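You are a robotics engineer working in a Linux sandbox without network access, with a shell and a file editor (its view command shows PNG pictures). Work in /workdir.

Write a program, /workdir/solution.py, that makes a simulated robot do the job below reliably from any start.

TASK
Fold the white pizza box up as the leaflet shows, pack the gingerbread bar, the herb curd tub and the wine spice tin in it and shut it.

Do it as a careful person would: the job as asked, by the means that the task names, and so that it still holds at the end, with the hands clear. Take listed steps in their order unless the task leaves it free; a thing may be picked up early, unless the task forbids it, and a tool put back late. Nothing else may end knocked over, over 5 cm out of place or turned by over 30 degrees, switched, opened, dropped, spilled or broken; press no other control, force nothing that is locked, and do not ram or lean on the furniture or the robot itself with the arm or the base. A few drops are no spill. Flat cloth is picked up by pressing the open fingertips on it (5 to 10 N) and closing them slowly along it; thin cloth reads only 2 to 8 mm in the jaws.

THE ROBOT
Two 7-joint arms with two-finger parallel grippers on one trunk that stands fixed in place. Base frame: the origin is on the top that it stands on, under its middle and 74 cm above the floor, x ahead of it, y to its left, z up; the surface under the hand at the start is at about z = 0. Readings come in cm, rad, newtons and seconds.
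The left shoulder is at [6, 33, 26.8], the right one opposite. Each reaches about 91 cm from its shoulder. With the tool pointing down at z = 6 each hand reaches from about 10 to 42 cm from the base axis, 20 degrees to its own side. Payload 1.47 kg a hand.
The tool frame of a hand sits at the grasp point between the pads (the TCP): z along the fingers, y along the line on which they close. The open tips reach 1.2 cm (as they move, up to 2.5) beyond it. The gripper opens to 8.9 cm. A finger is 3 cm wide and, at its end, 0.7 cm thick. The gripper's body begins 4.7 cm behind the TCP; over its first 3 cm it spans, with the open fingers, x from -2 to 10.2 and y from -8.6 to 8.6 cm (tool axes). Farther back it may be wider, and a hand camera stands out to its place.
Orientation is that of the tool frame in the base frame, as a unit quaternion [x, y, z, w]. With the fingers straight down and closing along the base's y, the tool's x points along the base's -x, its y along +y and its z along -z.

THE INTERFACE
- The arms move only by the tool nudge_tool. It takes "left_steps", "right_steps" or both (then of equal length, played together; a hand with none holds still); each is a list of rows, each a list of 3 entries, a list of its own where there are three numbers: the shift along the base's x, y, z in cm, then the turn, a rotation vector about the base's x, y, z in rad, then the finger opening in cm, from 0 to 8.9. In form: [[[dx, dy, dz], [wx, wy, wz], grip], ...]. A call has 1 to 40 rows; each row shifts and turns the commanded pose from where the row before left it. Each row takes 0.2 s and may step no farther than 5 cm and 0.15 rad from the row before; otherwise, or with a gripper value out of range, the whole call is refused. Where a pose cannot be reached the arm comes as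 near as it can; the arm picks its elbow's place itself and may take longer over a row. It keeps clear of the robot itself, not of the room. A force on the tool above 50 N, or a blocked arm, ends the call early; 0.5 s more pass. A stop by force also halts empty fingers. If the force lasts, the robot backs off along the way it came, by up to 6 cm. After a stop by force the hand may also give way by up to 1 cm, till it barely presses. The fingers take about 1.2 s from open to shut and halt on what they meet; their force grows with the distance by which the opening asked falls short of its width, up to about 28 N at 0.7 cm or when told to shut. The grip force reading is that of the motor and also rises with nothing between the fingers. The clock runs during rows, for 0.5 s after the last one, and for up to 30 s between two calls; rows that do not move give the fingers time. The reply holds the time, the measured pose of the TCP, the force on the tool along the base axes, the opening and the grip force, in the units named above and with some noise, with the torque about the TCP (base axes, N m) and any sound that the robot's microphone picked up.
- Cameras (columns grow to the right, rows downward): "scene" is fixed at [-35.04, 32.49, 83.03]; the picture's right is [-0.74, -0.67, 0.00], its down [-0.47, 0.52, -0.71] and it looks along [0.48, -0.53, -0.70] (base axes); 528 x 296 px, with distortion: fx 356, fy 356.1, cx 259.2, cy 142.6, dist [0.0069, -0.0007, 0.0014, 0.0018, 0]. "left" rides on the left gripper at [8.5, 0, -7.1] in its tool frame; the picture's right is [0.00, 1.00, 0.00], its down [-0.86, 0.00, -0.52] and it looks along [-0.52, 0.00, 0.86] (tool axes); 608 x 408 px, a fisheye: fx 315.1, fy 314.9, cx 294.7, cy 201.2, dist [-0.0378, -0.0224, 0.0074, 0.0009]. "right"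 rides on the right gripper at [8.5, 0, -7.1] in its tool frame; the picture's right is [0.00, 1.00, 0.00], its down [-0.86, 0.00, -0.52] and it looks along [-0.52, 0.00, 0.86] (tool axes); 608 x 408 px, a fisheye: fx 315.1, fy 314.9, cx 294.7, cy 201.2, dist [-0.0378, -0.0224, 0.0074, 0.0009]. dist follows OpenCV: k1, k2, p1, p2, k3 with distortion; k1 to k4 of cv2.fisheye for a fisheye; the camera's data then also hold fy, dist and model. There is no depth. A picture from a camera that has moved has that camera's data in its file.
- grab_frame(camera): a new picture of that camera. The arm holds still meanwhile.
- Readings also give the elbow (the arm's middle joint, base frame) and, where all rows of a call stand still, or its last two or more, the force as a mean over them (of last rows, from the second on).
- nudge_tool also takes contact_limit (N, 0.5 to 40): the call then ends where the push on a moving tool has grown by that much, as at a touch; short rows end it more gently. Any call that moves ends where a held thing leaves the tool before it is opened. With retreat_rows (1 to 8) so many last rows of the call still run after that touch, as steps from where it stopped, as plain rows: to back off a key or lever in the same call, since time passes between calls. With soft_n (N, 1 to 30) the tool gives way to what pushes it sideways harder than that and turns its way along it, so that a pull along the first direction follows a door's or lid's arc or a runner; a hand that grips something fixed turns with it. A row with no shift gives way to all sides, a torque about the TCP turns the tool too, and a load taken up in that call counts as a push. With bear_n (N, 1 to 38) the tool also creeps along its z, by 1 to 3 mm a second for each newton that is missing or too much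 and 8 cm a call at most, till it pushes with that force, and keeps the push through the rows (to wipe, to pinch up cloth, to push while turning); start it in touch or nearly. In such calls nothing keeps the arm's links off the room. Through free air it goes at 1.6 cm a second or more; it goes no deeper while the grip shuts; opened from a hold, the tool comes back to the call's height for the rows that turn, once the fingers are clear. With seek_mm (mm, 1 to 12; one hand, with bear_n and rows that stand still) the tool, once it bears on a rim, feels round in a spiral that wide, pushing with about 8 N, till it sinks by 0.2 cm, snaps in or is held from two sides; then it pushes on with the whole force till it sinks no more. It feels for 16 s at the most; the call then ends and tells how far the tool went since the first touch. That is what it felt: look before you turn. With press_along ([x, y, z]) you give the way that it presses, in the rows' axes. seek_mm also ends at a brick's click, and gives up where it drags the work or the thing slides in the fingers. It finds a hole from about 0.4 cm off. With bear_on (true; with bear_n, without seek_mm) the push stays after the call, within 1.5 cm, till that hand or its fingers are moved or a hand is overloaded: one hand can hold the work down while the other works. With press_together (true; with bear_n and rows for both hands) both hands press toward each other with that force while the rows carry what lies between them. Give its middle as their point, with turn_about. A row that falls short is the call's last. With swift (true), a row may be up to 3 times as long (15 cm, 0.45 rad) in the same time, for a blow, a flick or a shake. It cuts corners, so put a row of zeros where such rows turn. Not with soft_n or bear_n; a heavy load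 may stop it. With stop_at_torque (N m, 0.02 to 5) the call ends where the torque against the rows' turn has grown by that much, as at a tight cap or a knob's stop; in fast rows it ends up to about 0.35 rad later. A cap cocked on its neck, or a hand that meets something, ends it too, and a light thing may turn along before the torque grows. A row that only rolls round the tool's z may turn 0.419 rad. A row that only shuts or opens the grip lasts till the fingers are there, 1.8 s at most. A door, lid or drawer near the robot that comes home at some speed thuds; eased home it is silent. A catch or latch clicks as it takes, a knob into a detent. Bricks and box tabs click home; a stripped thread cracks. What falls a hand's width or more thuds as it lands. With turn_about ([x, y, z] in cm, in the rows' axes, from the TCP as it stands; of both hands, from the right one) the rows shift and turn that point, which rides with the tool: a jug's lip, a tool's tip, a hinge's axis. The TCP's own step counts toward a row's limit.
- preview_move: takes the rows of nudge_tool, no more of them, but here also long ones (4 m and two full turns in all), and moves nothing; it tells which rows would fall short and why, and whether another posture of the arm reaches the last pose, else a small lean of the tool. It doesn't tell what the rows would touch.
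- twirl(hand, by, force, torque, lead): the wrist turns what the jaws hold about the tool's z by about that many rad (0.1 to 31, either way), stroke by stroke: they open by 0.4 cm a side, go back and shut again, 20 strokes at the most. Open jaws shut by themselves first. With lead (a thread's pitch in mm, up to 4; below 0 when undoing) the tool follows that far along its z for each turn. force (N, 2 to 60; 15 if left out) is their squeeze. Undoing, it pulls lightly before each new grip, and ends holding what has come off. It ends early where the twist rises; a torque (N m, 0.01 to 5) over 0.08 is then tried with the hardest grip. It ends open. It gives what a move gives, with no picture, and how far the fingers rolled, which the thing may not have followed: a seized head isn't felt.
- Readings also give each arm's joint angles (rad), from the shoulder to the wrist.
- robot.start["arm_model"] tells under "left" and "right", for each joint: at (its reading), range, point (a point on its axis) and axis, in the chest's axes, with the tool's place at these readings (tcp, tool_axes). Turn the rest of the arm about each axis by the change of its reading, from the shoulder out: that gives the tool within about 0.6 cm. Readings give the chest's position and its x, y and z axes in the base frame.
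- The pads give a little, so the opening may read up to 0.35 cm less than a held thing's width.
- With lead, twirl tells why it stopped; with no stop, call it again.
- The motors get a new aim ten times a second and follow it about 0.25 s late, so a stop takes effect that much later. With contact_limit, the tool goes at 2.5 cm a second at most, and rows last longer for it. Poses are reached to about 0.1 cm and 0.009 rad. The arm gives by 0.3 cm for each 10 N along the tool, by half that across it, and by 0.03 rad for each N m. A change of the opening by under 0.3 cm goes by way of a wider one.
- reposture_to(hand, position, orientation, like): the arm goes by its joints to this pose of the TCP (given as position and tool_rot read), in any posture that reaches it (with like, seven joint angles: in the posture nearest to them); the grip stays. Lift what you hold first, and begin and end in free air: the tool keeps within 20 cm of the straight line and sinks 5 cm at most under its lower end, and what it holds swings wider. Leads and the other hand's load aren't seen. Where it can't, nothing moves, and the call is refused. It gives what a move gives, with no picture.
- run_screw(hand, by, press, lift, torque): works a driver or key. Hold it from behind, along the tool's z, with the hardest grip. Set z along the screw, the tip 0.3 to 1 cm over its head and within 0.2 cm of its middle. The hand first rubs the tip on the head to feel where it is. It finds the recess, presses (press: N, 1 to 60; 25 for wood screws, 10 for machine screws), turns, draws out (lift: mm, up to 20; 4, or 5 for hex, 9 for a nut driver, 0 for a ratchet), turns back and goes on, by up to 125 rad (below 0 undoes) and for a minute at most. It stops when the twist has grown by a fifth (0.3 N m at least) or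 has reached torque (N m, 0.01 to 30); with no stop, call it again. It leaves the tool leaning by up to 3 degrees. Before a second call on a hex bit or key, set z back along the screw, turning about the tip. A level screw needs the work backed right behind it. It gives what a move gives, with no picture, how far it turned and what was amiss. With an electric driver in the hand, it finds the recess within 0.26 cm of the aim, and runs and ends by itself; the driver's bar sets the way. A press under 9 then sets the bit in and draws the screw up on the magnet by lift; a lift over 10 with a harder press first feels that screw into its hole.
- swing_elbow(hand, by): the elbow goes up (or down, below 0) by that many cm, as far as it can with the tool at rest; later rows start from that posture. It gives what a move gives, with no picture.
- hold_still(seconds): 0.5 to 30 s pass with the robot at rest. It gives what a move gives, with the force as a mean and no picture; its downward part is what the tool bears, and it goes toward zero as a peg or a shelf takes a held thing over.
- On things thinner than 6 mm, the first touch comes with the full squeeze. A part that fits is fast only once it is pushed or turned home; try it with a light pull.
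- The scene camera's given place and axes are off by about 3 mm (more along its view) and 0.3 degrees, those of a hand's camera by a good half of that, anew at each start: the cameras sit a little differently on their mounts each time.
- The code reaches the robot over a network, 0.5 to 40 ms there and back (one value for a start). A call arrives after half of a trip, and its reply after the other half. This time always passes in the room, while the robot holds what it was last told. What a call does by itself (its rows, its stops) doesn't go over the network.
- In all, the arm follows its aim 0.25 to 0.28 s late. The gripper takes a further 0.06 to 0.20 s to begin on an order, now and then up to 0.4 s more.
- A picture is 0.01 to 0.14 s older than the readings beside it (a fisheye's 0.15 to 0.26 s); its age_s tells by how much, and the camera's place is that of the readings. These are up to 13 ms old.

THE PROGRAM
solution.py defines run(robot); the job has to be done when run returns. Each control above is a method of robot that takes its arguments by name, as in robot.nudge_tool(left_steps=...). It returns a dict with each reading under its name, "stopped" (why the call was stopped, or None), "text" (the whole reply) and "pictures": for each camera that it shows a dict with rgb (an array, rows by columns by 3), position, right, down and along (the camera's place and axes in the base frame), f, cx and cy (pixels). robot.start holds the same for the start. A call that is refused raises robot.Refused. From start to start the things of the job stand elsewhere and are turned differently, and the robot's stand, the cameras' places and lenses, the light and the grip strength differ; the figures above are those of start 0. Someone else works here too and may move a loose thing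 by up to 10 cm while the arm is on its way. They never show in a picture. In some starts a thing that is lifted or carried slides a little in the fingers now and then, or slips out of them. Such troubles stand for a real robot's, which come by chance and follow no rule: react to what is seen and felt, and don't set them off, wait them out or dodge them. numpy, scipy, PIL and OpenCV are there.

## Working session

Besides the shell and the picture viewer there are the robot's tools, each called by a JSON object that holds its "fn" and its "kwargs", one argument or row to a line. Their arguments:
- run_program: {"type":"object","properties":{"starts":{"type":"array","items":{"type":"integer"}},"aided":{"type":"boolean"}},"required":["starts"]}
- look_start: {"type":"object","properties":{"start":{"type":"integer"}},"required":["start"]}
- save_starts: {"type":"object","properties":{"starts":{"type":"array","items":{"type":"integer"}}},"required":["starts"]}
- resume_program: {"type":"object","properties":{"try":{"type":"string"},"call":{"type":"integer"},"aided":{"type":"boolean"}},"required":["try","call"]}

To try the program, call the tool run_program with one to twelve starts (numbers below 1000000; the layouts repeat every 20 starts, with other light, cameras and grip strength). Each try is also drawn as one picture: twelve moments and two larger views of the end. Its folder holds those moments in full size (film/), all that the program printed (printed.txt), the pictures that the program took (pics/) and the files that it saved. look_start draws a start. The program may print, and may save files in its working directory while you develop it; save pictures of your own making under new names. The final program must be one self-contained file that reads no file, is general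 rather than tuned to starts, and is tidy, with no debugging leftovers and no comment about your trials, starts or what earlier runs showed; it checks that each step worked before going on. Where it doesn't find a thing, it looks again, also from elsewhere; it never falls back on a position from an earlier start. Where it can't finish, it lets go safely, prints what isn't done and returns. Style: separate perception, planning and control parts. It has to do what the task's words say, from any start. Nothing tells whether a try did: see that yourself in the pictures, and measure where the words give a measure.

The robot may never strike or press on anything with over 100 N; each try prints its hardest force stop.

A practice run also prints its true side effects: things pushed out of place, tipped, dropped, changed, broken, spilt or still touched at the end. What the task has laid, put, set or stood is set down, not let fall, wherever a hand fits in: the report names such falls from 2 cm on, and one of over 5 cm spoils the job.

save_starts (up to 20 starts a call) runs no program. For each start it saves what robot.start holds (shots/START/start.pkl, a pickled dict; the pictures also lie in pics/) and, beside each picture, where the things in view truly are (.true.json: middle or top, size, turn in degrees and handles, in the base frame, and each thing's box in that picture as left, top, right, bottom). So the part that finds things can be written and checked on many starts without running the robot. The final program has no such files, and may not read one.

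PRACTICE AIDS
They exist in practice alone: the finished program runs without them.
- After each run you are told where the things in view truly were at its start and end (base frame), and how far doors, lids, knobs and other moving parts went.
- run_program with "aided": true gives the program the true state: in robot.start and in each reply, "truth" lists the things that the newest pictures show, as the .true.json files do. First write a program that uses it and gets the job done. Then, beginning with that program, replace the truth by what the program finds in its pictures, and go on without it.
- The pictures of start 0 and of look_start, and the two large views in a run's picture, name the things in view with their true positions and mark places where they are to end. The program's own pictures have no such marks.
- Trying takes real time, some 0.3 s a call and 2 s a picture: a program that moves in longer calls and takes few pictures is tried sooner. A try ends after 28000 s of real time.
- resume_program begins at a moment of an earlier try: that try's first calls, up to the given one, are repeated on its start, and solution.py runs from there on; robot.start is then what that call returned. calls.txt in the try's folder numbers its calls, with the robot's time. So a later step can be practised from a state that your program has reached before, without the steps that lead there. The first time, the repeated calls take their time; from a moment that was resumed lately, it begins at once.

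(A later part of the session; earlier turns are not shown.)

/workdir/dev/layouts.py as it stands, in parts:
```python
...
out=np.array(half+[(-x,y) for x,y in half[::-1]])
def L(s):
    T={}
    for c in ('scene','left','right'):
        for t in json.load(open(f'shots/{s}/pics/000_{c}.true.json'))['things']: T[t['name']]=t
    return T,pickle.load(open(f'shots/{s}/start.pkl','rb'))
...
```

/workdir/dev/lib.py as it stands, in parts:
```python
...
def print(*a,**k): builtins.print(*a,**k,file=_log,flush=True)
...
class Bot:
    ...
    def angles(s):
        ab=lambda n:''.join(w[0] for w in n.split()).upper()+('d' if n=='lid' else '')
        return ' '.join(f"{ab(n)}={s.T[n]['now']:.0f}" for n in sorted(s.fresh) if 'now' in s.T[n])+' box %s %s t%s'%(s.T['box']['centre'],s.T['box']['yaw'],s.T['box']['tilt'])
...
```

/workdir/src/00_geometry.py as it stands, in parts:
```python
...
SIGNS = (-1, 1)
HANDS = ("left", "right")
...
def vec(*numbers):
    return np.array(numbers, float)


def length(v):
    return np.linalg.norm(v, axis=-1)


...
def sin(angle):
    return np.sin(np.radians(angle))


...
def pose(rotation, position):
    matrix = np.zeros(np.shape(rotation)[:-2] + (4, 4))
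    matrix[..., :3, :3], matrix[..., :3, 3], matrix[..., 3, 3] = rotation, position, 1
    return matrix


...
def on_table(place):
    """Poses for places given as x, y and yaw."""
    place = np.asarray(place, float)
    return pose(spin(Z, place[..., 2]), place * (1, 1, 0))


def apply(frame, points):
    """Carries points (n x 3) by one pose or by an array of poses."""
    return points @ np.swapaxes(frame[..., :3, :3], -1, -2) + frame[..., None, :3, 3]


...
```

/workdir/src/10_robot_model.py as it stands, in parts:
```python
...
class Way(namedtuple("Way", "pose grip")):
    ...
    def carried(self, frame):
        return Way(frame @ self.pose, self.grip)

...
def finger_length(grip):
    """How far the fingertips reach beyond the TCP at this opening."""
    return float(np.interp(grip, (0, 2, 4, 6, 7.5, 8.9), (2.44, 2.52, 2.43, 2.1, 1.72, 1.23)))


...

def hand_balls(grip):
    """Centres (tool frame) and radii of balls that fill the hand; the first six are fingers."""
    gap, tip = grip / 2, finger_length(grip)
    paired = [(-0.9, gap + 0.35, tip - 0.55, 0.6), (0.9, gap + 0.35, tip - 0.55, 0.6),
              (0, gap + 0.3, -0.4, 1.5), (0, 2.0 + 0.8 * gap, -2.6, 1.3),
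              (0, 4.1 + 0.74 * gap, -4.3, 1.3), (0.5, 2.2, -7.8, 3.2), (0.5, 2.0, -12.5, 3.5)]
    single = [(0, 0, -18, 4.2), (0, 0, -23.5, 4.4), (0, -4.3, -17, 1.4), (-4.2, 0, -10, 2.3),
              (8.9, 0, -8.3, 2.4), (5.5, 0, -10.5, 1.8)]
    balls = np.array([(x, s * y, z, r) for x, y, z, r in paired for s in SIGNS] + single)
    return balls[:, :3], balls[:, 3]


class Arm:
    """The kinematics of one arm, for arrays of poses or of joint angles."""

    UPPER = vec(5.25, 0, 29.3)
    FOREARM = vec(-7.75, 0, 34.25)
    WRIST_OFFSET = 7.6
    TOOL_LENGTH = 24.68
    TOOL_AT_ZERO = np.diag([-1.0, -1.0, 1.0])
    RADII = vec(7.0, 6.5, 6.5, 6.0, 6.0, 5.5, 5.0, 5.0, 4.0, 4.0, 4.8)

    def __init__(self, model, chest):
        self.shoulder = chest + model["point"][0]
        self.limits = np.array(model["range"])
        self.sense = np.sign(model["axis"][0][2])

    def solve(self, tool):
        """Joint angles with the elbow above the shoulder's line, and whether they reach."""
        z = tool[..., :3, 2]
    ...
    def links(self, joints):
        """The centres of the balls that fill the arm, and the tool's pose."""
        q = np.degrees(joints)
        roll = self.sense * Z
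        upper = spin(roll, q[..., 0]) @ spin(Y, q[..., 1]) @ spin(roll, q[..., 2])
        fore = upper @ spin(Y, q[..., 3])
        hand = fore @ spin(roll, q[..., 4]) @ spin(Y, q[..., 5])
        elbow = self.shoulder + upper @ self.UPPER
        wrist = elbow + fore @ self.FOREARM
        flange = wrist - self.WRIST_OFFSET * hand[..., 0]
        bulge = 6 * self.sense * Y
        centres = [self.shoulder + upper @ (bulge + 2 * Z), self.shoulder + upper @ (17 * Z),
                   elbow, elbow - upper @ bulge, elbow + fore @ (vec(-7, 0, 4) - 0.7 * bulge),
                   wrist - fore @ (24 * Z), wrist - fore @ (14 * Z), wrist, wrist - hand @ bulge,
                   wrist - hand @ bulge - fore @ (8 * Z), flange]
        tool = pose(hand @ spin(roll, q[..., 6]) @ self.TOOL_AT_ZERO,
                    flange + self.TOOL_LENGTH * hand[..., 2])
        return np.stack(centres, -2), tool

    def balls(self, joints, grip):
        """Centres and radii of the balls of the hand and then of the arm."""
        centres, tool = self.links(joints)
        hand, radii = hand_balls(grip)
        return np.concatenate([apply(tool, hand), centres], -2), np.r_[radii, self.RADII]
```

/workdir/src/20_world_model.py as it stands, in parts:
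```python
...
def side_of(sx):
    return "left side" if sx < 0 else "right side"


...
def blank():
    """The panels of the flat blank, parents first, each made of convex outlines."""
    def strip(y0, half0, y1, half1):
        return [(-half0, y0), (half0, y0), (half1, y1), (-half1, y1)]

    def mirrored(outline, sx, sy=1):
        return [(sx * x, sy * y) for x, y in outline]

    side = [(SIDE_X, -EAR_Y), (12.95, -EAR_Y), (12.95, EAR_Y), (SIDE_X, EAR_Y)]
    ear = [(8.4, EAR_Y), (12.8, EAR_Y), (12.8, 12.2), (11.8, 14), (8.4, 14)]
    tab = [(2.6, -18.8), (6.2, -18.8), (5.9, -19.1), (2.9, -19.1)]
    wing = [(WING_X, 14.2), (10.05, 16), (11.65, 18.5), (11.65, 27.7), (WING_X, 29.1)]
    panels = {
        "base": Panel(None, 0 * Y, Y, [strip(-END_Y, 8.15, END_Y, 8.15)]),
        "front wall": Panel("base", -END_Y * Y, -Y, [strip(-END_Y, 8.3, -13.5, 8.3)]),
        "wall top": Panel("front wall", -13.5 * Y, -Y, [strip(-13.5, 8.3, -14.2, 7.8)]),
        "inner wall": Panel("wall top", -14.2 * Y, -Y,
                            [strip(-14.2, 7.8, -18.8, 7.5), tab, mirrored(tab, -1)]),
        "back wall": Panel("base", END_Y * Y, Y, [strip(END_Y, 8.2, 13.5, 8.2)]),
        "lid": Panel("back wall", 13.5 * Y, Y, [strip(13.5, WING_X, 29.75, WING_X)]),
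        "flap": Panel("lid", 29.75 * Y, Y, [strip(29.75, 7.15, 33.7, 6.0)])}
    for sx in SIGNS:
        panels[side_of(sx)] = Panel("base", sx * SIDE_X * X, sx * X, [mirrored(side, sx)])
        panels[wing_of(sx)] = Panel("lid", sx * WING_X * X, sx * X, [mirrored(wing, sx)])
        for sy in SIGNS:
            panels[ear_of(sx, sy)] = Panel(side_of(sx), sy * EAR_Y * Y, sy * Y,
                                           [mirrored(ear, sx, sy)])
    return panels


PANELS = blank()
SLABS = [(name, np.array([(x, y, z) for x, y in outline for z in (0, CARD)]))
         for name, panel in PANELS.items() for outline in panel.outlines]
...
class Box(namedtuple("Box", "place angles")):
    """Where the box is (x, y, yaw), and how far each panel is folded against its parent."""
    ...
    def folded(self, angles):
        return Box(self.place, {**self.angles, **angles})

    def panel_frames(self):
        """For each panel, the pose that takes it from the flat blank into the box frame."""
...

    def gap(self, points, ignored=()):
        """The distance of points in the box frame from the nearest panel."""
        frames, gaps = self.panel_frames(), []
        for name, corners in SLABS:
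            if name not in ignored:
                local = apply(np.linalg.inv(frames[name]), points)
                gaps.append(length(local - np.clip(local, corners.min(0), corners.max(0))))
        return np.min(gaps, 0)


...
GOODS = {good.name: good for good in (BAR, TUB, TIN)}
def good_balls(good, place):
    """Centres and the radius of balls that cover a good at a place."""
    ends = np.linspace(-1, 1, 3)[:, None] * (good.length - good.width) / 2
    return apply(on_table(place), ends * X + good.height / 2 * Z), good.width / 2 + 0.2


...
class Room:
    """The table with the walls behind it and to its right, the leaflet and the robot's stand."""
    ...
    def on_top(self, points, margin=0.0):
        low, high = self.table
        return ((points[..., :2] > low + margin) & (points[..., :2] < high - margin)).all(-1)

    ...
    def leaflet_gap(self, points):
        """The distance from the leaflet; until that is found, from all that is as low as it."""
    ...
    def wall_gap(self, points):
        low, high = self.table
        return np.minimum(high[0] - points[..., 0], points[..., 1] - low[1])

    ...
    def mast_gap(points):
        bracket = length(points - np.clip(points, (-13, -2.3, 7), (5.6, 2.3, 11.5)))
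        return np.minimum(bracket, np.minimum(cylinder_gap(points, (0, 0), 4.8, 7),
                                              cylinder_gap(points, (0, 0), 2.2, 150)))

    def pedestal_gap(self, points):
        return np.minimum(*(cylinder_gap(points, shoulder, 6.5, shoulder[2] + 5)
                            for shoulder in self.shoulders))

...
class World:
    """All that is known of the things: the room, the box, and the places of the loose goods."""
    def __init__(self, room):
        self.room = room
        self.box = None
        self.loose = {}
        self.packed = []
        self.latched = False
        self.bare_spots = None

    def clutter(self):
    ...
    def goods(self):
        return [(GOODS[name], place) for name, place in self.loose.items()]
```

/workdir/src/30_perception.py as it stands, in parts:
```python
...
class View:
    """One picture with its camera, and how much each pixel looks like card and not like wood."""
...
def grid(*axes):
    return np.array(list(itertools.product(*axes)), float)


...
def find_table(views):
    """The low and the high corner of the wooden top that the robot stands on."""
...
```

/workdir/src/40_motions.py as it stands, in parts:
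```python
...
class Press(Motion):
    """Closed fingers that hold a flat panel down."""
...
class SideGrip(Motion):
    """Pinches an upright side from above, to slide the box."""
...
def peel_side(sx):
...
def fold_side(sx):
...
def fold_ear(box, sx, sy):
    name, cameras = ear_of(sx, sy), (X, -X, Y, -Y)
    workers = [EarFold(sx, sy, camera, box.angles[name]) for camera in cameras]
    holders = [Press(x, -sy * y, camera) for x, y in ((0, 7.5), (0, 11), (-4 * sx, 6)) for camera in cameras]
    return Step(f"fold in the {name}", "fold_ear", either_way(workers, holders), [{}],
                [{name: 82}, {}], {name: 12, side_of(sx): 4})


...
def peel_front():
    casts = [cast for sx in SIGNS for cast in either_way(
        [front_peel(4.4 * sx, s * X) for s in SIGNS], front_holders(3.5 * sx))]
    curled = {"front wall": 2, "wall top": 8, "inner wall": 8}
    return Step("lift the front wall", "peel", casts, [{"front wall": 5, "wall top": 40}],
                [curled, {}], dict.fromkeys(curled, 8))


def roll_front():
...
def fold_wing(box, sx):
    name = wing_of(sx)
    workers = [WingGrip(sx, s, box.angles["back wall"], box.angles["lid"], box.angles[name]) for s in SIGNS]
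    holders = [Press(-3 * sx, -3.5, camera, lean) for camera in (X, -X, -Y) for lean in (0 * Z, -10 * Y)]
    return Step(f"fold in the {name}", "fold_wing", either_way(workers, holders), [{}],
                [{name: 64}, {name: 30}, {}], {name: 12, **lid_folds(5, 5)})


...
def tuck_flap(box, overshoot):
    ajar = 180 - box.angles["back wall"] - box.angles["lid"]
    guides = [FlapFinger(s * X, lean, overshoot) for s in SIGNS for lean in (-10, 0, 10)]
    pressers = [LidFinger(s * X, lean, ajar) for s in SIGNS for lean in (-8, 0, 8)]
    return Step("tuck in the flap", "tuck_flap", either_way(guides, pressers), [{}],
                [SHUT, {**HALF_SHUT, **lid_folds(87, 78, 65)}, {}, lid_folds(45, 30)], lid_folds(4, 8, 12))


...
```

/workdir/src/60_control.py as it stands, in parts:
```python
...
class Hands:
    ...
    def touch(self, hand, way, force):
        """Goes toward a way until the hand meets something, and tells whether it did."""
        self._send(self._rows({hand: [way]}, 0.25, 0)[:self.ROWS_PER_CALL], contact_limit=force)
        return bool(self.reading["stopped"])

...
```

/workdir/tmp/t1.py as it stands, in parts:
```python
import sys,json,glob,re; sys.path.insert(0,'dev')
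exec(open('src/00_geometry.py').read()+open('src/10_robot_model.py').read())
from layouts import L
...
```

```bash
cd /workdir; python3 - <<'E'
import re
p='src/10_robot_model.py'; s=open(p).read()
old=s[s.index('def hand_balls'):s.index('class Arm')]
new='''def hand_balls(grip):
    """Centres (tool frame) and radii of balls that fill the hand, for one opening or a list."""
    if np.ndim(grip):
        return np.array([hand_balls(each)[0] for each in grip]), hand_balls(0)[1]
    gap, tip = grip / 2, finger_length(grip)
    paired = [(-0.9, gap + 0.35, tip - 0.55, 0.6), (0.9, gap + 0.35, tip - 0.55, 0.6),
              (0, gap + 0.3, -0.4, 1.5), (0, 2.0 + 0.8 * gap, -2.6, 1.3),
              (0, 4.1 + 0.74 * gap, -4.3, 1.3), (0.5, 2.2, -7.8, 3.2), (0.5, 2.0, -12.5, 3.5)]
    single = [(0, 0, -18, 4.2), (0, 0, -23.5, 4.4), (0, -4.3, -17, 1.4), (-4.2, 0, -10, 2.3),
              (8.9, 0, -8.3, 2.4), (5.5, 0, -10.5, 1.8)]
    balls = np.array([(x, s * y, z, r) for x, y, z, r in paired for s in SIGNS] + single)
    return balls[:, :3], balls[:, 3]


'''
s=s.replace(old,new)
s=s.replace('''    RADII = vec(7.0, 6.5, 6.5, 6.0, 6.0, 5.5, 5.0, 5.0, 4.0, 4.0, 4.8)
''','''    RADII = vec(4.8, 4.0, 4.0, 5.0, 5.0, 5.5, 6.0, 6.0, 6.5, 6.5, 7.0)
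    FINGERS, BODY, LOWER_ARM, WRIST = slice(6), slice(6, None), slice(26), 23
''')
s=s.replace('''        centres = [self.shoulder + upper @ (bulge + 2 * Z), self.shoulder + upper @ (17 * Z),
                   elbow, elbow - upper @ bulge, elbow + fore @ (vec(-7, 0, 4) - 0.7 * bulge),
                   wrist - fore @ (24 * Z), wrist - fore @ (14 * Z), wrist, wrist - hand @ bulge,
                   wrist - hand @ bulge - fore @ (8 * Z), flange]
''','''        centres = [flange, wrist - hand @ bulge - fore @ (8 * Z), wrist - hand @ bulge, wrist,
                   wrist - fore @ (14 * Z), wrist - fore @ (24 * Z),
                   elbow + fore @ (vec(-7, 0, 4) - 0.7 * bulge), elbow - upper @ bulge, elbow,
                   self.shoulder + upper @ (17 * Z), self.shoulder + upper @ (bulge + 2 * Z)]
''')
s=s.replace('"""Centres and radii of the balls of the hand and then of the arm."""','"""Centres and radii of the balls of the hand and the arm, from the fingers to the shoulder."""')
s=s.replace('''        self.limits = np.array(model["range"])\n''','')
s=s.replace("FINGERS, BODY, LOWER_ARM, WRIST = slice(6), slice(6, None), slice(26), 23","BEHIND_FINGERS, BEFORE_ELBOW, WRIST = slice(6, None), slice(26), 23")
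open(p,'w').write(s)

p='src/20_world_model.py'; s=open(p).read()
s=s.replace('''        self.packed = []
        self.latched = False
        self.bare_spots = None
''','''        self.packed = []
        self.latched = False
''')
s=s.replace('''    def gap(self, points, ignored=()):
        """The distance of points in the box frame from the nearest panel."""
        frames, gaps = self.panel_frames(), []
        for name, corners in SLABS:
            if name not in ignored:
''','''    def gap(self, points, ignored=()):
        """The distance of points in the box frame from the nearest panel that is off the table."""
        frames, gaps = self.panel_frames(), [np.full(points.shape[:-1], 99.0)]
        for name, corners in SLABS:
            if name not in ignored and apply(frames[name], corners)[:, 2].max() > 1:
''')
open(p,'w').write(s)
E
cat > src/50_planner.py <<'E'


# ======================================================================================
# Planning: where the box is to lie, which hand does what, and how the hands get there
# ======================================================================================

CLASH = 20.0


def penalty(gap, wanted):
    """The cost of a gap that is narrower than wanted; one that closes costs a CLASH more."""
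    return 5 * np.maximum(wanted - gap, 0) ** 2 + CLASH * (gap < 0.1)


def beyond(value, soft, hard):
    """The cost of a value that passes a soft limit on its way to a hard one."""
    share = (value - soft) / (hard - soft)
    return 3 * np.maximum(share, 0) ** 2 + CLASH * (share > 1)


def ball_gap(first, second):
    """The least gap between two sets of balls, each given as centres and radii."""
    (a, a_radii), (b, b_radii) = first, second
    square = ((a * a).sum(-1)[..., :, None] + (b * b).sum(-1)[..., None, :]
              - 2 * a @ np.swapaxes(b, -1, -2))
    return (np.sqrt(np.abs(square)) - np.add.outer(a_radii, b_radii)).min((-1, -2))


def merged(balls):
    """One set of balls from the sets of several moments."""
    centres, radii = balls
    return centres.reshape(*centres.shape[:-3], -1, 3), np.tile(radii, centres.shape[-3])


def swept(ways):
    """The balls that a hand fills at any of these ways."""
    centres, radii = hand_balls([way.grip for way in ways])
    return merged((apply(np.array([way.pose for way in ways]), centres), radii))


class Clearance:
    """Rates postures of the arms and places of the box: 0 is easy, and CLASH or more won't do."""

    def __init__(self, world, arms):
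        self.world, self.arms = world, arms

    def posture(self, hand, joints, grip):
        """The cost of joint angles against their limits and the room, and the arm's balls."""
        room, arm = self.world.room, self.arms[hand]
        centres, radii = balls = arm.balls(joints, grip)

        def gap(distance, part=slice(None)):
            return (distance(centres[..., part, :]) - radii[part]).min(-1)

        _, _, _, elbow, roll, pitch, turn = np.moveaxis(np.abs(joints), -1, 0)
        cost = (beyond(elbow, 2.85, 3.05) + beyond(roll, 1.7, 2.4) + beyond(turn, 2.6, 2.95)
                + beyond(pitch, 0.6, 0.22) + beyond(pitch, 2.1, 2.6)
                + beyond(length((centres[..., Arm.WRIST, :] - arm.shoulder)[..., :2]), 14, 9)
                + penalty(gap(room.leaflet_gap), 2) + penalty(gap(room.wall_gap), 2)
                + penalty(gap(room.mast_gap), 1.5) + penalty(gap(room.pedestal_gap, Arm.BEFORE_ELBOW), 1.5)
                + penalty(gap(lambda points: points[..., 2], Arm.BEHIND_FINGERS), 1))
        return cost, balls

    def track(self, hand, ways, frames=np.eye(4)):
        """The cost of a run of ways, carried by each of the frames, and the balls at each way."""
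        joints, reached = self.arms[hand].solve(frames[..., None, :, :] @ np.array([w.pose for w in ways]))
        cost, balls = self.posture(hand, joints, [way.grip for way in ways])
        jump = np.abs(np.diff(joints, axis=-2)).max((-1, -2), initial=0)
        return (cost + 3 * CLASH * ~reached).max(-1) + CLASH * (jump > 2.6), balls

    def among_things(self, balls):
        """The cost of balls in the base frame against the box and the loose goods."""
        (centres, radii), box = balls, self.world.box
        cost = sum(penalty(ball_gap(balls, good_balls(*each)), 1) for each in self.world.goods())
        if box:
            cost += penalty((box.gap(apply(np.linalg.inv(box.frame), centres)) - radii).min(-1), 1.2)
        return cost

    def within_box(self, motion, shapes):
        """The cost of a motion against the panels that it is not meant to touch."""
        centres, radii = balls = swept(motion.keys)
        gaps = [(shape.gap(centres, motion.touches) - radii).min() for shape in shapes]
        if isinstance(motion, Press):
            gaps += [ball_gap(balls, good_balls(good, good.berth)) for good in self.world.packed]
        return penalty(min(gaps) + 0.4, 0.9)

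    def lying(self, shape, frames):
        """The cost of the box against the room, and its outline as balls, for each frame.

        Card that lies flat slides under the robot's stand, but nothing may meet the leaflet.
        """
        room, outline = self.world.room, shape.outline()
        points = apply(frames, outline)
        stand, raised = np.minimum(room.mast_gap(points), room.pedestal_gap(points)), outline[:, 2] > 0.8
        cost = (penalty(np.minimum(room.leaflet_gap(points), room.wall_gap(points)).min(-1), 1.5)
                + penalty(stand[..., raised].min(-1, initial=9), 1.5)
                + 0.1 * np.maximum(-stand.min(-1), 0) + 3 * ~room.on_top(points).all(-1))
        return cost, (points, np.full(len(outline), 0.8))

    def intruders(self, balls):
        """For each loose good, whether these balls come too near it."""
        flags = [ball_gap(balls, good_balls(*each)) < 0.7 for each in self.world.goods()]
        return np.stack(flags, -1) if flags else np.zeros(balls[0].shape[:-2] + (0,), bool)


Slide = namedtuple("Slide", "cost cast places balls")
Plan = namedtuple("Plan", "cost cast slide in_the_way balls")


class Stager:
    """Chooses for a step its cast and the box's place, and how the box is slid there."""

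    GOOD_ENOUGH = 1.5
    SLIDE_COST = 1.2
    PARK_COST = 1.5

    def __init__(self, clearance):
        self.clearance, self.world = clearance, clearance.world

    def plan(self, step, later=(), may_slide=True):
        """Later steps are (weight, limit, step, box): their cost counts up to the limit."""
        box = self.world.box
        places = box.place[None]
        costs, casts = self.rate(step, box, places)
        bound = costs[0] + self._foresight([each for each in later if each[1] >= CLASH], places)[0]
        if may_slide and bound > self.GOOD_ENOUGH:
            places = np.vstack([places, self._places(box)])
            costs, casts = self.rate(step, box, places)
        totals = costs + (self._foresight(later, places) if len(places) > 1 else 0)
        offsets = np.abs(places - box.place)
        totals += self.SLIDE_COST * offsets.any(1) + offsets @ (0.01, 0.01, 0.003)
        best, slide, least = 0, None, totals[0]
        for index in np.argsort(totals)[:15]:
            if totals[index] < least:
                candidate = self.slide(places[index])
                if totals[index] + candidate.cost < least:
                    best, slide, least = index, candidate, totals[index] + candidate.cost
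        balls = self._balls(step, casts[best], places[best]) + (slide.balls if slide else [])
        flags = np.any([self.clearance.intruders(each) for each in balls], 0)
        return Plan(costs[best] + (slide.cost if slide else 0), casts[best], slide,
                    [good for (good, _), flag in zip(self.world.goods(), flags) if flag], balls)

    def _foresight(self, later, places):
        return sum((weight * np.minimum(self.rate(step, box, places)[0], limit)
                    for weight, limit, step, box in later), np.zeros(len(places)))

    def _places(self, box):
        """Places before the robot; the box is turned far only once its lid is off the table."""
        reach = 120 if box.angles["back wall"] > 20 else 45
        yaws = 15 * round(box.place[2] / 15) + np.arange(-reach, reach + 1, 15)
        places = grid(np.arange(12, 37, 2), np.arange(-24, 33, 4), yaws)
        return places[self.clearance.lying(box, on_table(places))[0] < CLASH]

    def _balls(self, step, cast, place):
        frame, box = on_table(place), self.world.box
        return ([self.clearance.lying(box.folded(shape), frame)[1] for shape in step.shapes]
                + [swept([key.carried(frame) for key in motion.keys]) for _, motion in cast])

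    def rate(self, step, box, places):
        """For each place, the cost of the best cast of a step, and that cast."""
        clearance, frames = self.clearance, on_table(places)
        shapes = [box.folded(shape) for shape in step.shapes]
        lying = [clearance.lying(shape, frames) for shape in shapes]
        base = np.max([cost for cost, _ in lying], 0)
        covered = np.any([clearance.intruders(balls) for _, balls in lying], 0)
        motions = {motion for cast in step.casts for _, motion in cast}
        own = {motion: motion.cost + clearance.within_box(motion, shapes) for motion in motions}
        hands = {motion: swept(motion.keys) for motion in motions}
        fixed = np.array([sum(own[motion] for _, motion in cast) + self._crowding([hands[m] for _, m in cast], 1.5)
                          for cast in step.casts])
        casts = [cast for cast, cost in zip(step.casts, fixed) if cost < fixed.min() + 8]
        fixed = fixed[fixed < fixed.min() + 8]
        tracks = {}
        for hand, motion in {role for cast in casts for role in cast}:
            cost, balls = clearance.track(hand, motion.keys, frames)
            tracks[hand, motion] = cost, clearance.intruders(merged(balls))
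        bounds = fixed[:, None] + base + [
            sum(tracks[role][0] for role in cast)
            + self.PARK_COST * np.any([covered] + [tracks[role][1] for role in cast], 0).sum(-1) for cast in casts]
        costs, chosen = np.full(len(places), np.inf), bounds.argmin(0)
        hopeful = bounds < bounds.min() + 8
        hopeful[:, 0] = True
        for index in np.argsort(bounds.min(1)):
            open_ = np.flatnonzero(hopeful[index] & (bounds[index] < costs - 0.1))
            if len(open_):
                arms = [merged(clearance.track(hand, motion.keys, frames[open_])[1]) for hand, motion in casts[index]]
                exact = bounds[index, open_] + self._crowding(arms, 1.5)
                better = exact < costs[open_]
                costs[open_[better]], chosen[open_[better]] = exact[better], index
        return np.where(np.isinf(costs), bounds.min(0) + CLASH, costs), [casts[index] for index in chosen]

    @staticmethod
    def _crowding(balls, wanted):
        return penalty(ball_gap(*balls), wanted) if len(balls) == 2 else 0.0

    def slide(self, goal):
        """The best way to slide the box to a place, straight or in a bow."""
        clearance, box = self.clearance, self.world.box
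        turn = goal[2] - box.place[2]
        share = np.linspace(0, 1, 13)[:, None]
        bows = grid((0, -4, 4), (0, -8, 8), np.unique(np.round((0, -turn / 4, turn / 4), -1)))
        paths = box.place + share * (goal - box.place) + bows[:, None] * np.sin(np.pi * share)
        frames = on_table(paths)
        lying, outline = clearance.lying(box, frames)
        costs = (np.maximum(lying - lying[:, :1], 0).max(1) + np.abs(bows) @ (0.03, 0.03, 0.005)
                 + self.PARK_COST * clearance.intruders(outline).any(1).sum(-1))
        kept = np.argsort(costs)[:3]
        frames, tracks, best = frames[kept, ::3], {}, None
        for cast in sliding_casts(box):
            for hand, motion in set(cast) - set(tracks):
                cost, balls = clearance.track(hand, motion.keys, frames)
                held = np.linspace(0, 1, len(frames[0]))
                turning = [clearance.track(hand, [motion.keys[-1].carried(f) for f in path])[0] for path in frames]
                tracks[hand, motion] = (np.maximum(cost.max(1), turning) + motion.cost
                                        + clearance.within_box(motion, [box])), merged(balls)
            total = costs[kept] + sum(tracks[role][0] for role in cast)
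            if best is None or total.min() < best.cost:
                total = total + np.max(self._crowding([tracks[role][1] for role in cast], 1.5), -1 if len(cast) > 1 else None)
                path = kept[total.argmin()]
                if best is None or total.min() < best.cost:
                    best = Slide(total.min(), cast, paths[path], [merged((outline[0][path], outline[1]))])
        return best


def sliding_casts(box):
    """The box is slid by a side that stands, or else by both hands that press on it."""
    standing = [sx for sx in SIGNS if abs(box.angles[side_of(sx)] - 90) < 15]
    if standing:
        return [((hand, grip),) for sx in standing for y in (0, -4, 4) for s in SIGNS
                for grip in [SideGrip(sx, y, s * Y)] for hand in HANDS]
    presses = {y: [Press(x, y, camera) for x in (-4, 4) for camera in (X, -X, Y, -Y)] for y in (-11, -4, 4, 11)}
    return [(("left", first), ("right", second))
            for a, b in itertools.permutations(presses, 2) if abs(a - b) >= 15
            for first in presses[a] for second in presses[b]]
E
cat > dev/plan1.py <<'E'
import sys,glob,time; sys.path.insert(0,'dev')
exec(''.join(open(f).read() for f in sorted(glob.glob('src/[0-5]*.py'))))
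from layouts import L
np.set_printoptions(precision=1,suppress=True,linewidth=200)
def setup(s):
    T,d=L(s); arms={h:Arm(d['arm_model'][h],vec(0,0,26.8)) for h in HANDS}
    room=Room(None,[a.shoulder for a in arms.values()])
    B=[arms[h].balls(np.array(d[h+'_joint angles']),8.9) for h in HANDS]
    b=np.concatenate([b[0] for b in B]),np.concatenate([b[1] for b in B])
    room.table=find_table([View(p,b) for p in d['pictures'].values()])
    pl=lambda n:vec(*T[n]['centre'][:2],T[n]['yaw'])
    room.leaflet=pl('leaflet'); w=World(room); p=pl('white pizza box'); p[2]%=360
    w.box=Box(p,dict.fromkeys(PANELS,0)); w.loose={n:pl(n) for n in GOODS}
    return w,arms,d
SEQ=[lambda b:peel_side(-1),lambda b:fold_side(-1),lambda b:peel_side(1),lambda b:fold_side(1)]+[(lambda b,sx=sx,sy=sy:fold_ear(b,sx,sy)) for sy in SIGNS for sx in SIGNS]+[lambda b:peel_front(),lambda b:roll_front(),raise_lid,fold_flap,lambda b:fold_wing(b,-1),lambda b:fold_wing(b,1),lower_lid,lambda b:tuck_flap(b,1.1)]
if __name__=='__main__':
  for s in map(int,sys.argv[1:]):
    w,arms,d=setup(s); C=Clearance(w,arms); S=Stager(C); out=[]; t0=time.time()
    for i,mk in enumerate(SEQ):
        st=mk(w.box); later=[]
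        if i in(0,2): later=[(1,CLASH,SEQ[i+1](w.box),w.box)]
        if i==14: w.loose={}; hb=w.box.folded(HALF_SHUT); later=[(1,CLASH,tuck_flap(hb,1.1),hb)]
        p=S.plan(st,later,i!=15)
        for g in p.in_the_way: del w.loose[g.name]
        if p.slide: w.box=Box(p.slide.places[-1],w.box.angles)
        out.append('%s%s %.1f%s%s'%(st.action[-4:],p.cast[0][0][0].upper(),p.cost,(' >%s(%.1f)'%(w.box.place.astype(int),p.slide.cost) if p.slide else ''),''.join(' !'+g.name[:3] for g in p.in_the_way)))
        w.box=w.box.folded(st.outcomes[0])
    print(s,'%.0fs'%(time.time()-t0),' | '.join(out),flush=True)
E
python3 - <<'E'
p='/workdir/src/20_world_model.py'; s=open(p).read()
s=s.replace('''    """Centres and the radius of balls that cover a good at a place."""''','''    """Centres and radii of balls that cover a good at a place."""''')
s=s.replace("good.width / 2 + 0.2\n","np.full(3, good.width / 2 + 0.2)\n")
open(p,'w').write(s)
E
export OMP_NUM_THREADS=1 OPENBLAS_NUM_THREADS=1; (timeout 500 python3 dev/plan1.py 1 & timeout 500 python3 dev/plan1.py 9; wait)
```

```text
9 35s peelL 5.6 | sideL 22.3 | peelR 6.1 >[ 24  16 165](2.2) !win | sideR 26.4 | _earL 1.9 | _earL 0.7 >[ 36  28 135](0.0) | _earR 0.5 >[ 36  28 120](0.0) | _earR 1.7 >[ 36  24 135](0.3) | peelL 1.8 | rontL 6.2 | _lidR 25.7 >[ 32  32 150](0.3) | flapR 3.7 >[ 26  20 165](0.0) | wingL 0.6 >[ 26  24 270](0.6) | wingR 1.6 >[ 34  32 195](0.2) | _lidL 40.3 >[ 32  32 225](0.0) | flapL 2.8
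1 42s peelR 4.9 >[ 22  -8 180](3.6) | sideR 1.1 | peelL 3.7 | sideL 25.8 >[ 24 -12 180](0.0) | _earL 2.6 >[ 26  -8 180](0.0) | _earL 1.8 | _earR 1.4 >[ 28  -4 165](0.0) | _earR 4.4 >[ 32  16 165](3.2) !win | peelL 3.0 | rontL 8.0 | _lidR 11.6 | flapR 2.1 | wingL 0.4 >[ 34  28 285](0.4) | wingR 2.7 >[ 36  28 180](1.6) !her | _lidL 1.0 >[ 24   8 180](0.1) | flapL 1.6
```

```bash
cd /workdir; cat >> dev/plan1.py <<'E'
def desc(m):
    k=m.keys[1] if len(m.keys)>1 else m.keys[0]
    return '%s tip%s cam%s'%(type(m).__name__,apply(k.pose,np.array([[0,0,2.4]]))[0],k.pose[:3,0])
def explain(C,step,cast,place,box):
    f=on_table(place); room=C.world.room; shapes=[box.folded(s) for s in step.shapes]
    print(' ',step.name,place,'lying',[round(float(C.lying(s,f)[0]),1) for s in shapes])
    B=[]
    for h,m in cast:
        q,ok=C.arms[h].solve(f@np.array([k.pose for k in m.keys])); c,b=C.posture(h,q,[k.grip for k in m.keys]); B.append(merged(b))
        g=lambda fn,sl=slice(None):(fn(b[0][:,sl])-b[1][sl]).min()
        cs,rs=swept(m.keys); gg=np.min([s.gap(cs,m.touches)-rs for s in shapes],0)
        print('   ',h,desc(m),'own %.1f box %.1f(k%d b%d)'%(m.cost,gg.min(),*divmod(gg.argmin(),20)),'c',c,'leaf %.1f mast %.1f ped %.1f tab %.1f'%(g(room.leaflet_gap),g(room.mast_gap),g(room.pedestal_gap,Arm.BEFORE_ELBOW),g(lambda p:p[...,2],Arm.BEHIND_FINGERS)),'j5',q[:,4],'j6',q[:,5],'j7',q[:,6],'' if ok.all() else 'UNREACH')
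    if len(B)==2:
        D=length(B[0][0][:,None]-B[1][0])-np.add.outer(B[0][1],B[1][1]); i,j=np.unravel_index(D.argmin(),D.shape)
        print('    hands %.1f arms %.1f'%(ball_gap(*[swept(m.keys) for _,m in cast]),D.min()),divmod(i,31),divmod(j,31))
E
cat > tmp/t.py <<'E'
import sys; sys.path.insert(0,'dev')
src=open('dev/plan1.py').read().replace("if __name__=='__main__':","if 0:"); exec(src)
w,arms,d=setup(int(sys.argv[1])); C=Clearance(w,arms); S=Stager(C); w.loose={}
want=list(map(int,sys.argv[2:]))
for i,mk in enumerate(SEQ):
    st=mk(w.box)
    if i in want:
        P=S._places(w.box); P=P[P[:,0]<=28]; P=P[np.abs(P[:,1])<=16]; c,casts=S.rate(st,w.box,P); j=c.argmin(); print(i,'best %.1f'%c[j],'n<+2:',(c<c[j]+2).sum(),'of',len(P)); explain(C,st,casts[j],P[j],w.box)
    w.box=w.box.folded(st.outcomes[0])
E
export OMP_NUM_THREADS=1 OPENBLAS_NUM_THREADS=1; python3 tmp/t.py 1 0 1 2 3 4 5 7 8 9 10 11 13 14 15
```

```text
0 best 0.8 n<+2: 85 of 329
  lift the left side [ 26.  12. 180.] lying [0.0, 0.0]
    left Peel tip[-11.6  -4.5   0.2] cam[0. 1. 0.] own 0.0 box 2.3(k2 b0) c [0.  0.1 0.  0. ] leaf 4.7 mast 18.5 ped 12.8 tab 3.5 j5 [0.1 0.1 0.1 0.1] j6 [0.8 0.5 0.6 0.8] j7 [-1.2 -1.2 -1.1 -1.2] 
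    right Press tip[ 1.5 -3.6  0.6] cam[ 0. -1.  0.] own 0.5 box 8.8(k1 b1) c [0. 0.] leaf 15.4 mast 4.9 ped 5.9 tab 3.3 j5 [-0.5 -0.6] j6 [0.8 0.6] j7 [0.2 0.3] 
    hands 1.3 arms 1.3 (np.int64(2), np.int64(9)) (np.int64(1), np.int64(9))
1 best 0.3 n<+2: 67 of 336
  fold up the left side [ 22.   4. 150.] lying [0.0, 0.0, 0.0]
    left SideFold tip[-12.   -3.    0.8] cam[ 0. -1.  0.] own 0.0 box 94.6(k0 b15) c [0. 0. 0. 0. 0.] leaf 3.2 mast 16.2 ped 14.1 tab 4.1 j5 [0.  0.1 0.1 0.1 0. ] j6 [0.9 0.7 0.7 0.6 0.8] j7 [1.9 1.8 1.9 1.9 1.9] 
    right Press tip[6.  3.  0.5] cam[ 0. -1.  0.] own 0.3 box 7.7(k1 b9) c [0. 0.] leaf 22.2 mast 2.3 ped 12.7 tab 3.7 j5 [-0.3 -0.4] j6 [0.8 0.6] j7 [0.6 0.7] 
    hands 3.0 arms 1.8 (np.int64(3), np.int64(23)) (np.int64(1), np.int64(22))
2 best 2.4 n<+2: 52 of 351
  lift the right side [ 26.  16. 165.] lying [0.0, 0.0]
    right Peel tip[11.6  4.5  0.2] cam[ 0. -1.  0.] own 0.0 box 2.3(k2 b0) c [0. 0. 0. 0.] leaf 20.9 mast 2.6 ped 4.0 tab 3.5 j5 [-0.1 -0.2 -0.2 -0.1] j6 [0.8 0.6 0.7 0.8] j7 [0.2 0.3 0.2 0.2] 
    left Press tip[-2.5  3.6  0.5] cam[ 0. -1.  0.] own 0.3 box -0.1(k1 b9) c [0. 0.] leaf 9.1 mast 19.4 ped 12.8 tab 3.7 j5 [0.1 0.2] j6 [0.9 0.6] j7 [1.9 1.9] 
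    hands 1.4 arms 1.4 (np.int64(2), np.int64(9)) (np.int64(1), np.int64(10))
3 best 25.5 n<+2: 55 of 192
  fold up the right side [ 26.  12. 150.] lying [0.0, 0.0, 0.0]
    right SideFold tip[12.   4.5  0.8] cam[ 0. -1.  0.] own 0.0 box 6.2(k3 b9) c [0. 0. 0. 0. 0.] leaf 16.7 mast 2.5 ped 6.2 tab 4.1 j5 [-0.1 -0.2 -0.2 -0.2 -0.1] j6 [0.8 0.6 0.7 0.6 0.8] j7 [0.5 0.5 0.4 0.4 0.4] 
    left Press tip[-4.  -4.   0.5] cam[0. 1. 0.] own 0.3 box -0.5(k1 b6) c [0. 0.] leaf 6.1 mast 19.0 ped 14.7 tab 3.7 j5 [0. 0.] j6 [0.9 0.7] j7 [-1.5 -1.5] 
    hands 1.7 arms 1.7 (np.int64(3), np.int64(9)) (np.int64(1), np.int64(18))
4 best 0.7 n<+2: 54 of 266
  fold in the left front ear [ 28.  16. 150.] lying [0.0]
    left EarFold tip[-11.4 -11.3   1.2] cam[-1.  0.  0.] own 0.0 box 8.8(k3 b9) c [0.  0.3 0.6 0.6 0. ] leaf 3.0 mast 18.4 ped 10.9 tab 4.9 j5 [-0. -0. -0. -0. -0.] j6 [0.7 0.5 0.4 0.4 0.7] j7 [-0.2 -0.2 -0.2 -0.  -0.2] 
    right Press tip[0.  7.5 0.3] cam[-1.  0.  0.] own 0.0 box 3.7(k1 b18) c [0.  0.1] leaf 10.7 mast 10.9 ped 17.1 tab 4.0 j5 [0. 0.] j6 [0.8 0.5] j7 [1.7 1.7] 
    hands 3.1 arms 1.9 (np.int64(3), np.int64(23)) (np.int64(0), np.int64(16))
5 best 1.8 n<+2: 15 of 269
  fold in the right front ear [ 26.  -8. 180.] lying [0.0]
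    left EarFold tip[ 11.4 -11.3   1.2] cam[-1.  0.  0.] own 0.0 box 5.1(k2 b18) c [0.  0.7 0.6 0.3 0. ] leaf 12.6 mast 3.1 ped 9.5 tab 4.9 j5 [-0. -0. -0. -0. -0.] j6 [0.7 0.4 0.4 0.5 0.7] j7 [1.3 1.3 1.1 1.2 1.1] 
    right Press tip[-4.   6.   0.3] cam[1. 0. 0.] own 0.0 box 2.3(k1 b4) c [0. 1.] leaf 7.9 mast 17.0 ped 9.3 tab 4.0 j5 [0. 0.] j6 [0.7 0.4] j7 [-2.5 -2.5] 
    hands 3.3 arms 3.3 (np.int64(3), np.int64(11)) (np.int64(1), np.int64(18))
7 best 1.1 n<+2: 31 of 289
  fold in the right back ear [ 28.  12. 150.] lying [0.0]
    right EarFold tip[11.4 11.3  1.2] cam[1. 0. 0.] own 0.0 box 5.8(k2 b5) c [0.  0.2 0.3 0.  0. ] leaf 17.4 mast 3.5 ped 10.8 tab 4.9 j5 [0. 0. 0. 0. 0.] j6 [0.7 0.5 0.5 0.6 0.7] j7 [-1.2 -1.2 -1.4 -1.4 -1.4] 
    left Press tip[-4.  -6.   0.3] cam[ 0. -1.  0.] own 0.0 box 0.5(k1 b7) c [0.  0.9] leaf 5.6 mast 18.8 ped 11.5 tab 4.0 j5 [-0. -0.] j6 [0.7 0.4] j7 [1.6 1.6] 
    hands 3.9 arms 1.7 (np.int64(3), np.int64(20)) (np.int64(1), np.int64(23))
8 best 2.1 n<+2: 49 of 320
  lift the front wall [ 28.  16. 135.] lying [0.3]
    left Peel tip[  4.4 -17.4   0.1] cam[-1.  0.  0.] own 0.0 box -0.0(k1 b1) c [0.  0.3 0.  0. ] leaf 12.5 mast 18.3 ped 9.8 tab 3.4 j5 [0.1 0.2 0.1 0.1] j6 [0.8 0.5 0.6 0.8] j7 [-0.9 -0.9 -0.8 -0.9] 
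    right Press tip[3.5 6.5 0.3] cam[0. 1. 0.] own 0.0 box 0.8(k1 b9) c [0.1 0.1] leaf 17.5 mast 8.1 ped 12.3 tab 4.0 j5 [0. 0.] j6 [0.8 0.6] j7 [-2.7 -2.7] 
    hands 7.2 arms 7.2 (np.int64(2), np.int64(9)) (np.int64(1), np.int64(17))
9 best 8.6 n<+2: 14 of 278
  roll the front wall into its slots [ 28.  16. 135.] lying [0.3, 0.3, 0.3]
    left FrontRoll tip[  4.4 -22.    0.3] cam[ 0.  -1.  -0.1] own 0.0 box 2.1(k5 b8) c [0.  0.  0.  0.  0.  1.5 0. ] leaf 11.1 mast 18.4 ped 7.2 tab 3.9 j5 [ 0.1  0.2  0.2  0.3  0.3 -0.  -0. ] j6 [0.8 0.6 0.8 0.7 0.7 0.4 0.7] j7 [0.6 0.6 0.9 1.  1.  1.3 1.2] 
    right Press tip[2.  6.5 0.7] cam[ 0.   1.  -0.2] own 0.3 box 0.2(k1 b7) c [0.2 2. ] leaf 16.7 mast 6.7 ped 14.1 tab 4.2 j5 [-0.2 -0.3] j6 [0.5 0.3] j7 [-2.5 -2.4] 
    hands 0.9 arms 0.9 (np.int64(5), np.int64(17)) (np.int64(1), np.int64(17))
10 best 11.1 n<+2: 9 of 346
  raise the back wall and the lid [ 26. -16. 180.] lying [0.0, 0.0, 0.0, 0.0]
    right FlapGrip tip[-2.  29.3 11.6] cam[-0.9 -0.3 -0.3] own 0.0 box 17.0(k4 b3) c [0. 0. 0. 0. 0. 0. 0. 0. 0.] leaf 8.6 mast 18.3 ped 14.3 tab 9.8 j5 [0.2 0.2 0.2 0.1 0.2 0.1 0.3 0.2 0.2] j6 [1.8 1.6 1.6 1.6 1.6 1.6 1.7 1.7 1.8] j7 [-1.  -1.  -0.9 -0.3  0.1  0.4 -0.4 -0.8 -0.8] 
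    left TrayTilt tip[-4.5 -8.3  1.6] cam[-1.   0.  -0.2] own 0.0 box 1.2(k4 b13) c [0.  0.4 0.8 0.6 0. ] leaf 1.7 mast 10.8 ped 16.5 tab 3.8 j5 [0.2 0.2 0.8 0.1 0.1] j6 [0.9 0.8 0.5 0.4 0.6] j7 [0.8 0.8 0.2 1.  1.1] 
    hands 0.8 arms 0.3 (np.int64(5), np.int64(8)) (np.int64(3), np.int64(20))
11 best 1.0 n<+2: 41 of 554
  crease the lid and fold in the flap [ 28. -16. 180.] lying [0.0, 0.0, 0.0]
    right FlapGrip tip[-2.  25.  15.8] cam[-0.9 -0.3 -0.3] own 0.0 box 8.5(k5 b8) c [0. 0. 0. 0. 0. 0. 0. 0.] leaf 2.2 mast 18.4 ped 16.5 tab 11.9 j5 [ 0.3  0.3  0.1 -0.  -0.4 -0.6 -0.3 -0.3] j6 [1.9 1.7 1.6 1.5 1.5 1.8 1.5 1.7] j7 [-0.9 -0.9  0.3 -0.1  0.5  1.1  0.4  0.4] 
    left Press tip[ 3.  -2.   0.5] cam[ 0.  -1.  -0.1] own 0.2 box 1.0(k1 b8) c [0.1 0.8] leaf 11.7 mast 10.5 ped 16.4 tab 4.2 j5 [0.1 0.1] j6 [0.6 0.4] j7 [2.7 2.6] 
    hands 5.9 arms 3.5 (np.int64(5), np.int64(24)) (np.int64(0), np.int64(20))
13 best 0.4 n<+2: 54 of 790
  fold in the right wing [ 16. -12. 285.] lying [0.0]
    right WingGrip tip[ 9.7 16.4 11.1] cam[-0.5  0.7  0.4] own 0.0 box 6.9(k3 b10) c [0.  0.  0.2 0.  0. ] leaf 3.5 mast 18.3 ped 7.9 tab 11.5 j5 [ 0.6  0.7  0.1 -0.5  0.3] j6 [1.2 1.1 0.6 1.  0.9] j7 [-1.4 -1.4  0.   1.4 -0.4] 
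    left Press tip[-3.  -3.5  0.3] cam[1. 0. 0.] own 0.0 box 0.5(k1 b9) c [0.  0.2] leaf 23.7 mast 3.6 ped 7.6 tab 4.0 j5 [-0. -0.] j6 [0.7 0.5] j7 [0.1 0.1] 
    hands 6.9 arms 2.1 (np.int64(3), np.int64(20)) (np.int64(0), np.int64(22))
14 best 0.2 n<+2: 3 of 854
  lower the lid with its wings inside [ 22.   8. 180.] lying [0.0, 0.0, 0.0]
    left WingPeg tip[-13.5  17.   12.8] cam[-1.   0.  -0.1] own 0.0 box 3.7(k4 b0) c [0. 0. 0. 0. 0. 0.] leaf 3.4 mast 15.1 ped 14.0 tab 9.7 j5 [0.1 0.1 0.1 0.1 0.1 0.1] j6 [1.1 1.  1.  0.9 0.7 1. ] j7 [0.9 0.9 1.  0.8 0.6 0.6] 
    right WingPeg tip[13.5 17.  12.8] cam[ 1.   0.  -0.1] own 0.0 box 3.7(k4 b1) c [0.  0.2 0.1 0.  0.  0. ] leaf 28.6 mast 1.5 ped 7.7 tab 9.7 j5 [-0.1 -0.1 -0.1 -0.1 -0.1 -0.1] j6 [1.2 1.  1.  0.9 0.7 0.9] j7 [-1.6 -1.5 -1.7 -1.6 -1.5 -1.5] 
    hands 6.5 arms 3.2 (np.int64(2), np.int64(23)) (np.int64(3), np.int64(22))
15 best 0.0 n<+2: 538 of 1223
  tuck in the flap [ 20. -12.  90.] lying [0.0]
    right FlapFinger tip[ 0.  -6.2  8.1] cam[-1.  0.  0.] own 0.0 box 2.0(k2 b0) c [0. 0. 0. 0.] leaf 9.5 mast 19.2 ped 12.4 tab 8.8 j5 [0.1 0.2 0.2 0.1] j6 [1.1 0.9 0.8 1. ] j7 [2.1 2.2 2.1 2.1] 
    left LidFinger tip[0.  4.6 5.7] cam[-1.  0.  0.] own 0.0 box 3.8(k1 b1) c [0. 0. 0.] leaf 24.0 mast 1.8 ped 3.9 tab 8.9 j5 [-0.3 -0.3 -0.3] j6 [0.8 0.7 0.9] j7 [0.1 0.1 0.1] 
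    hands 3.5 arms 3.3 (np.int64(3), np.int64(30)) (np.int64(0), np.int64(18))
```

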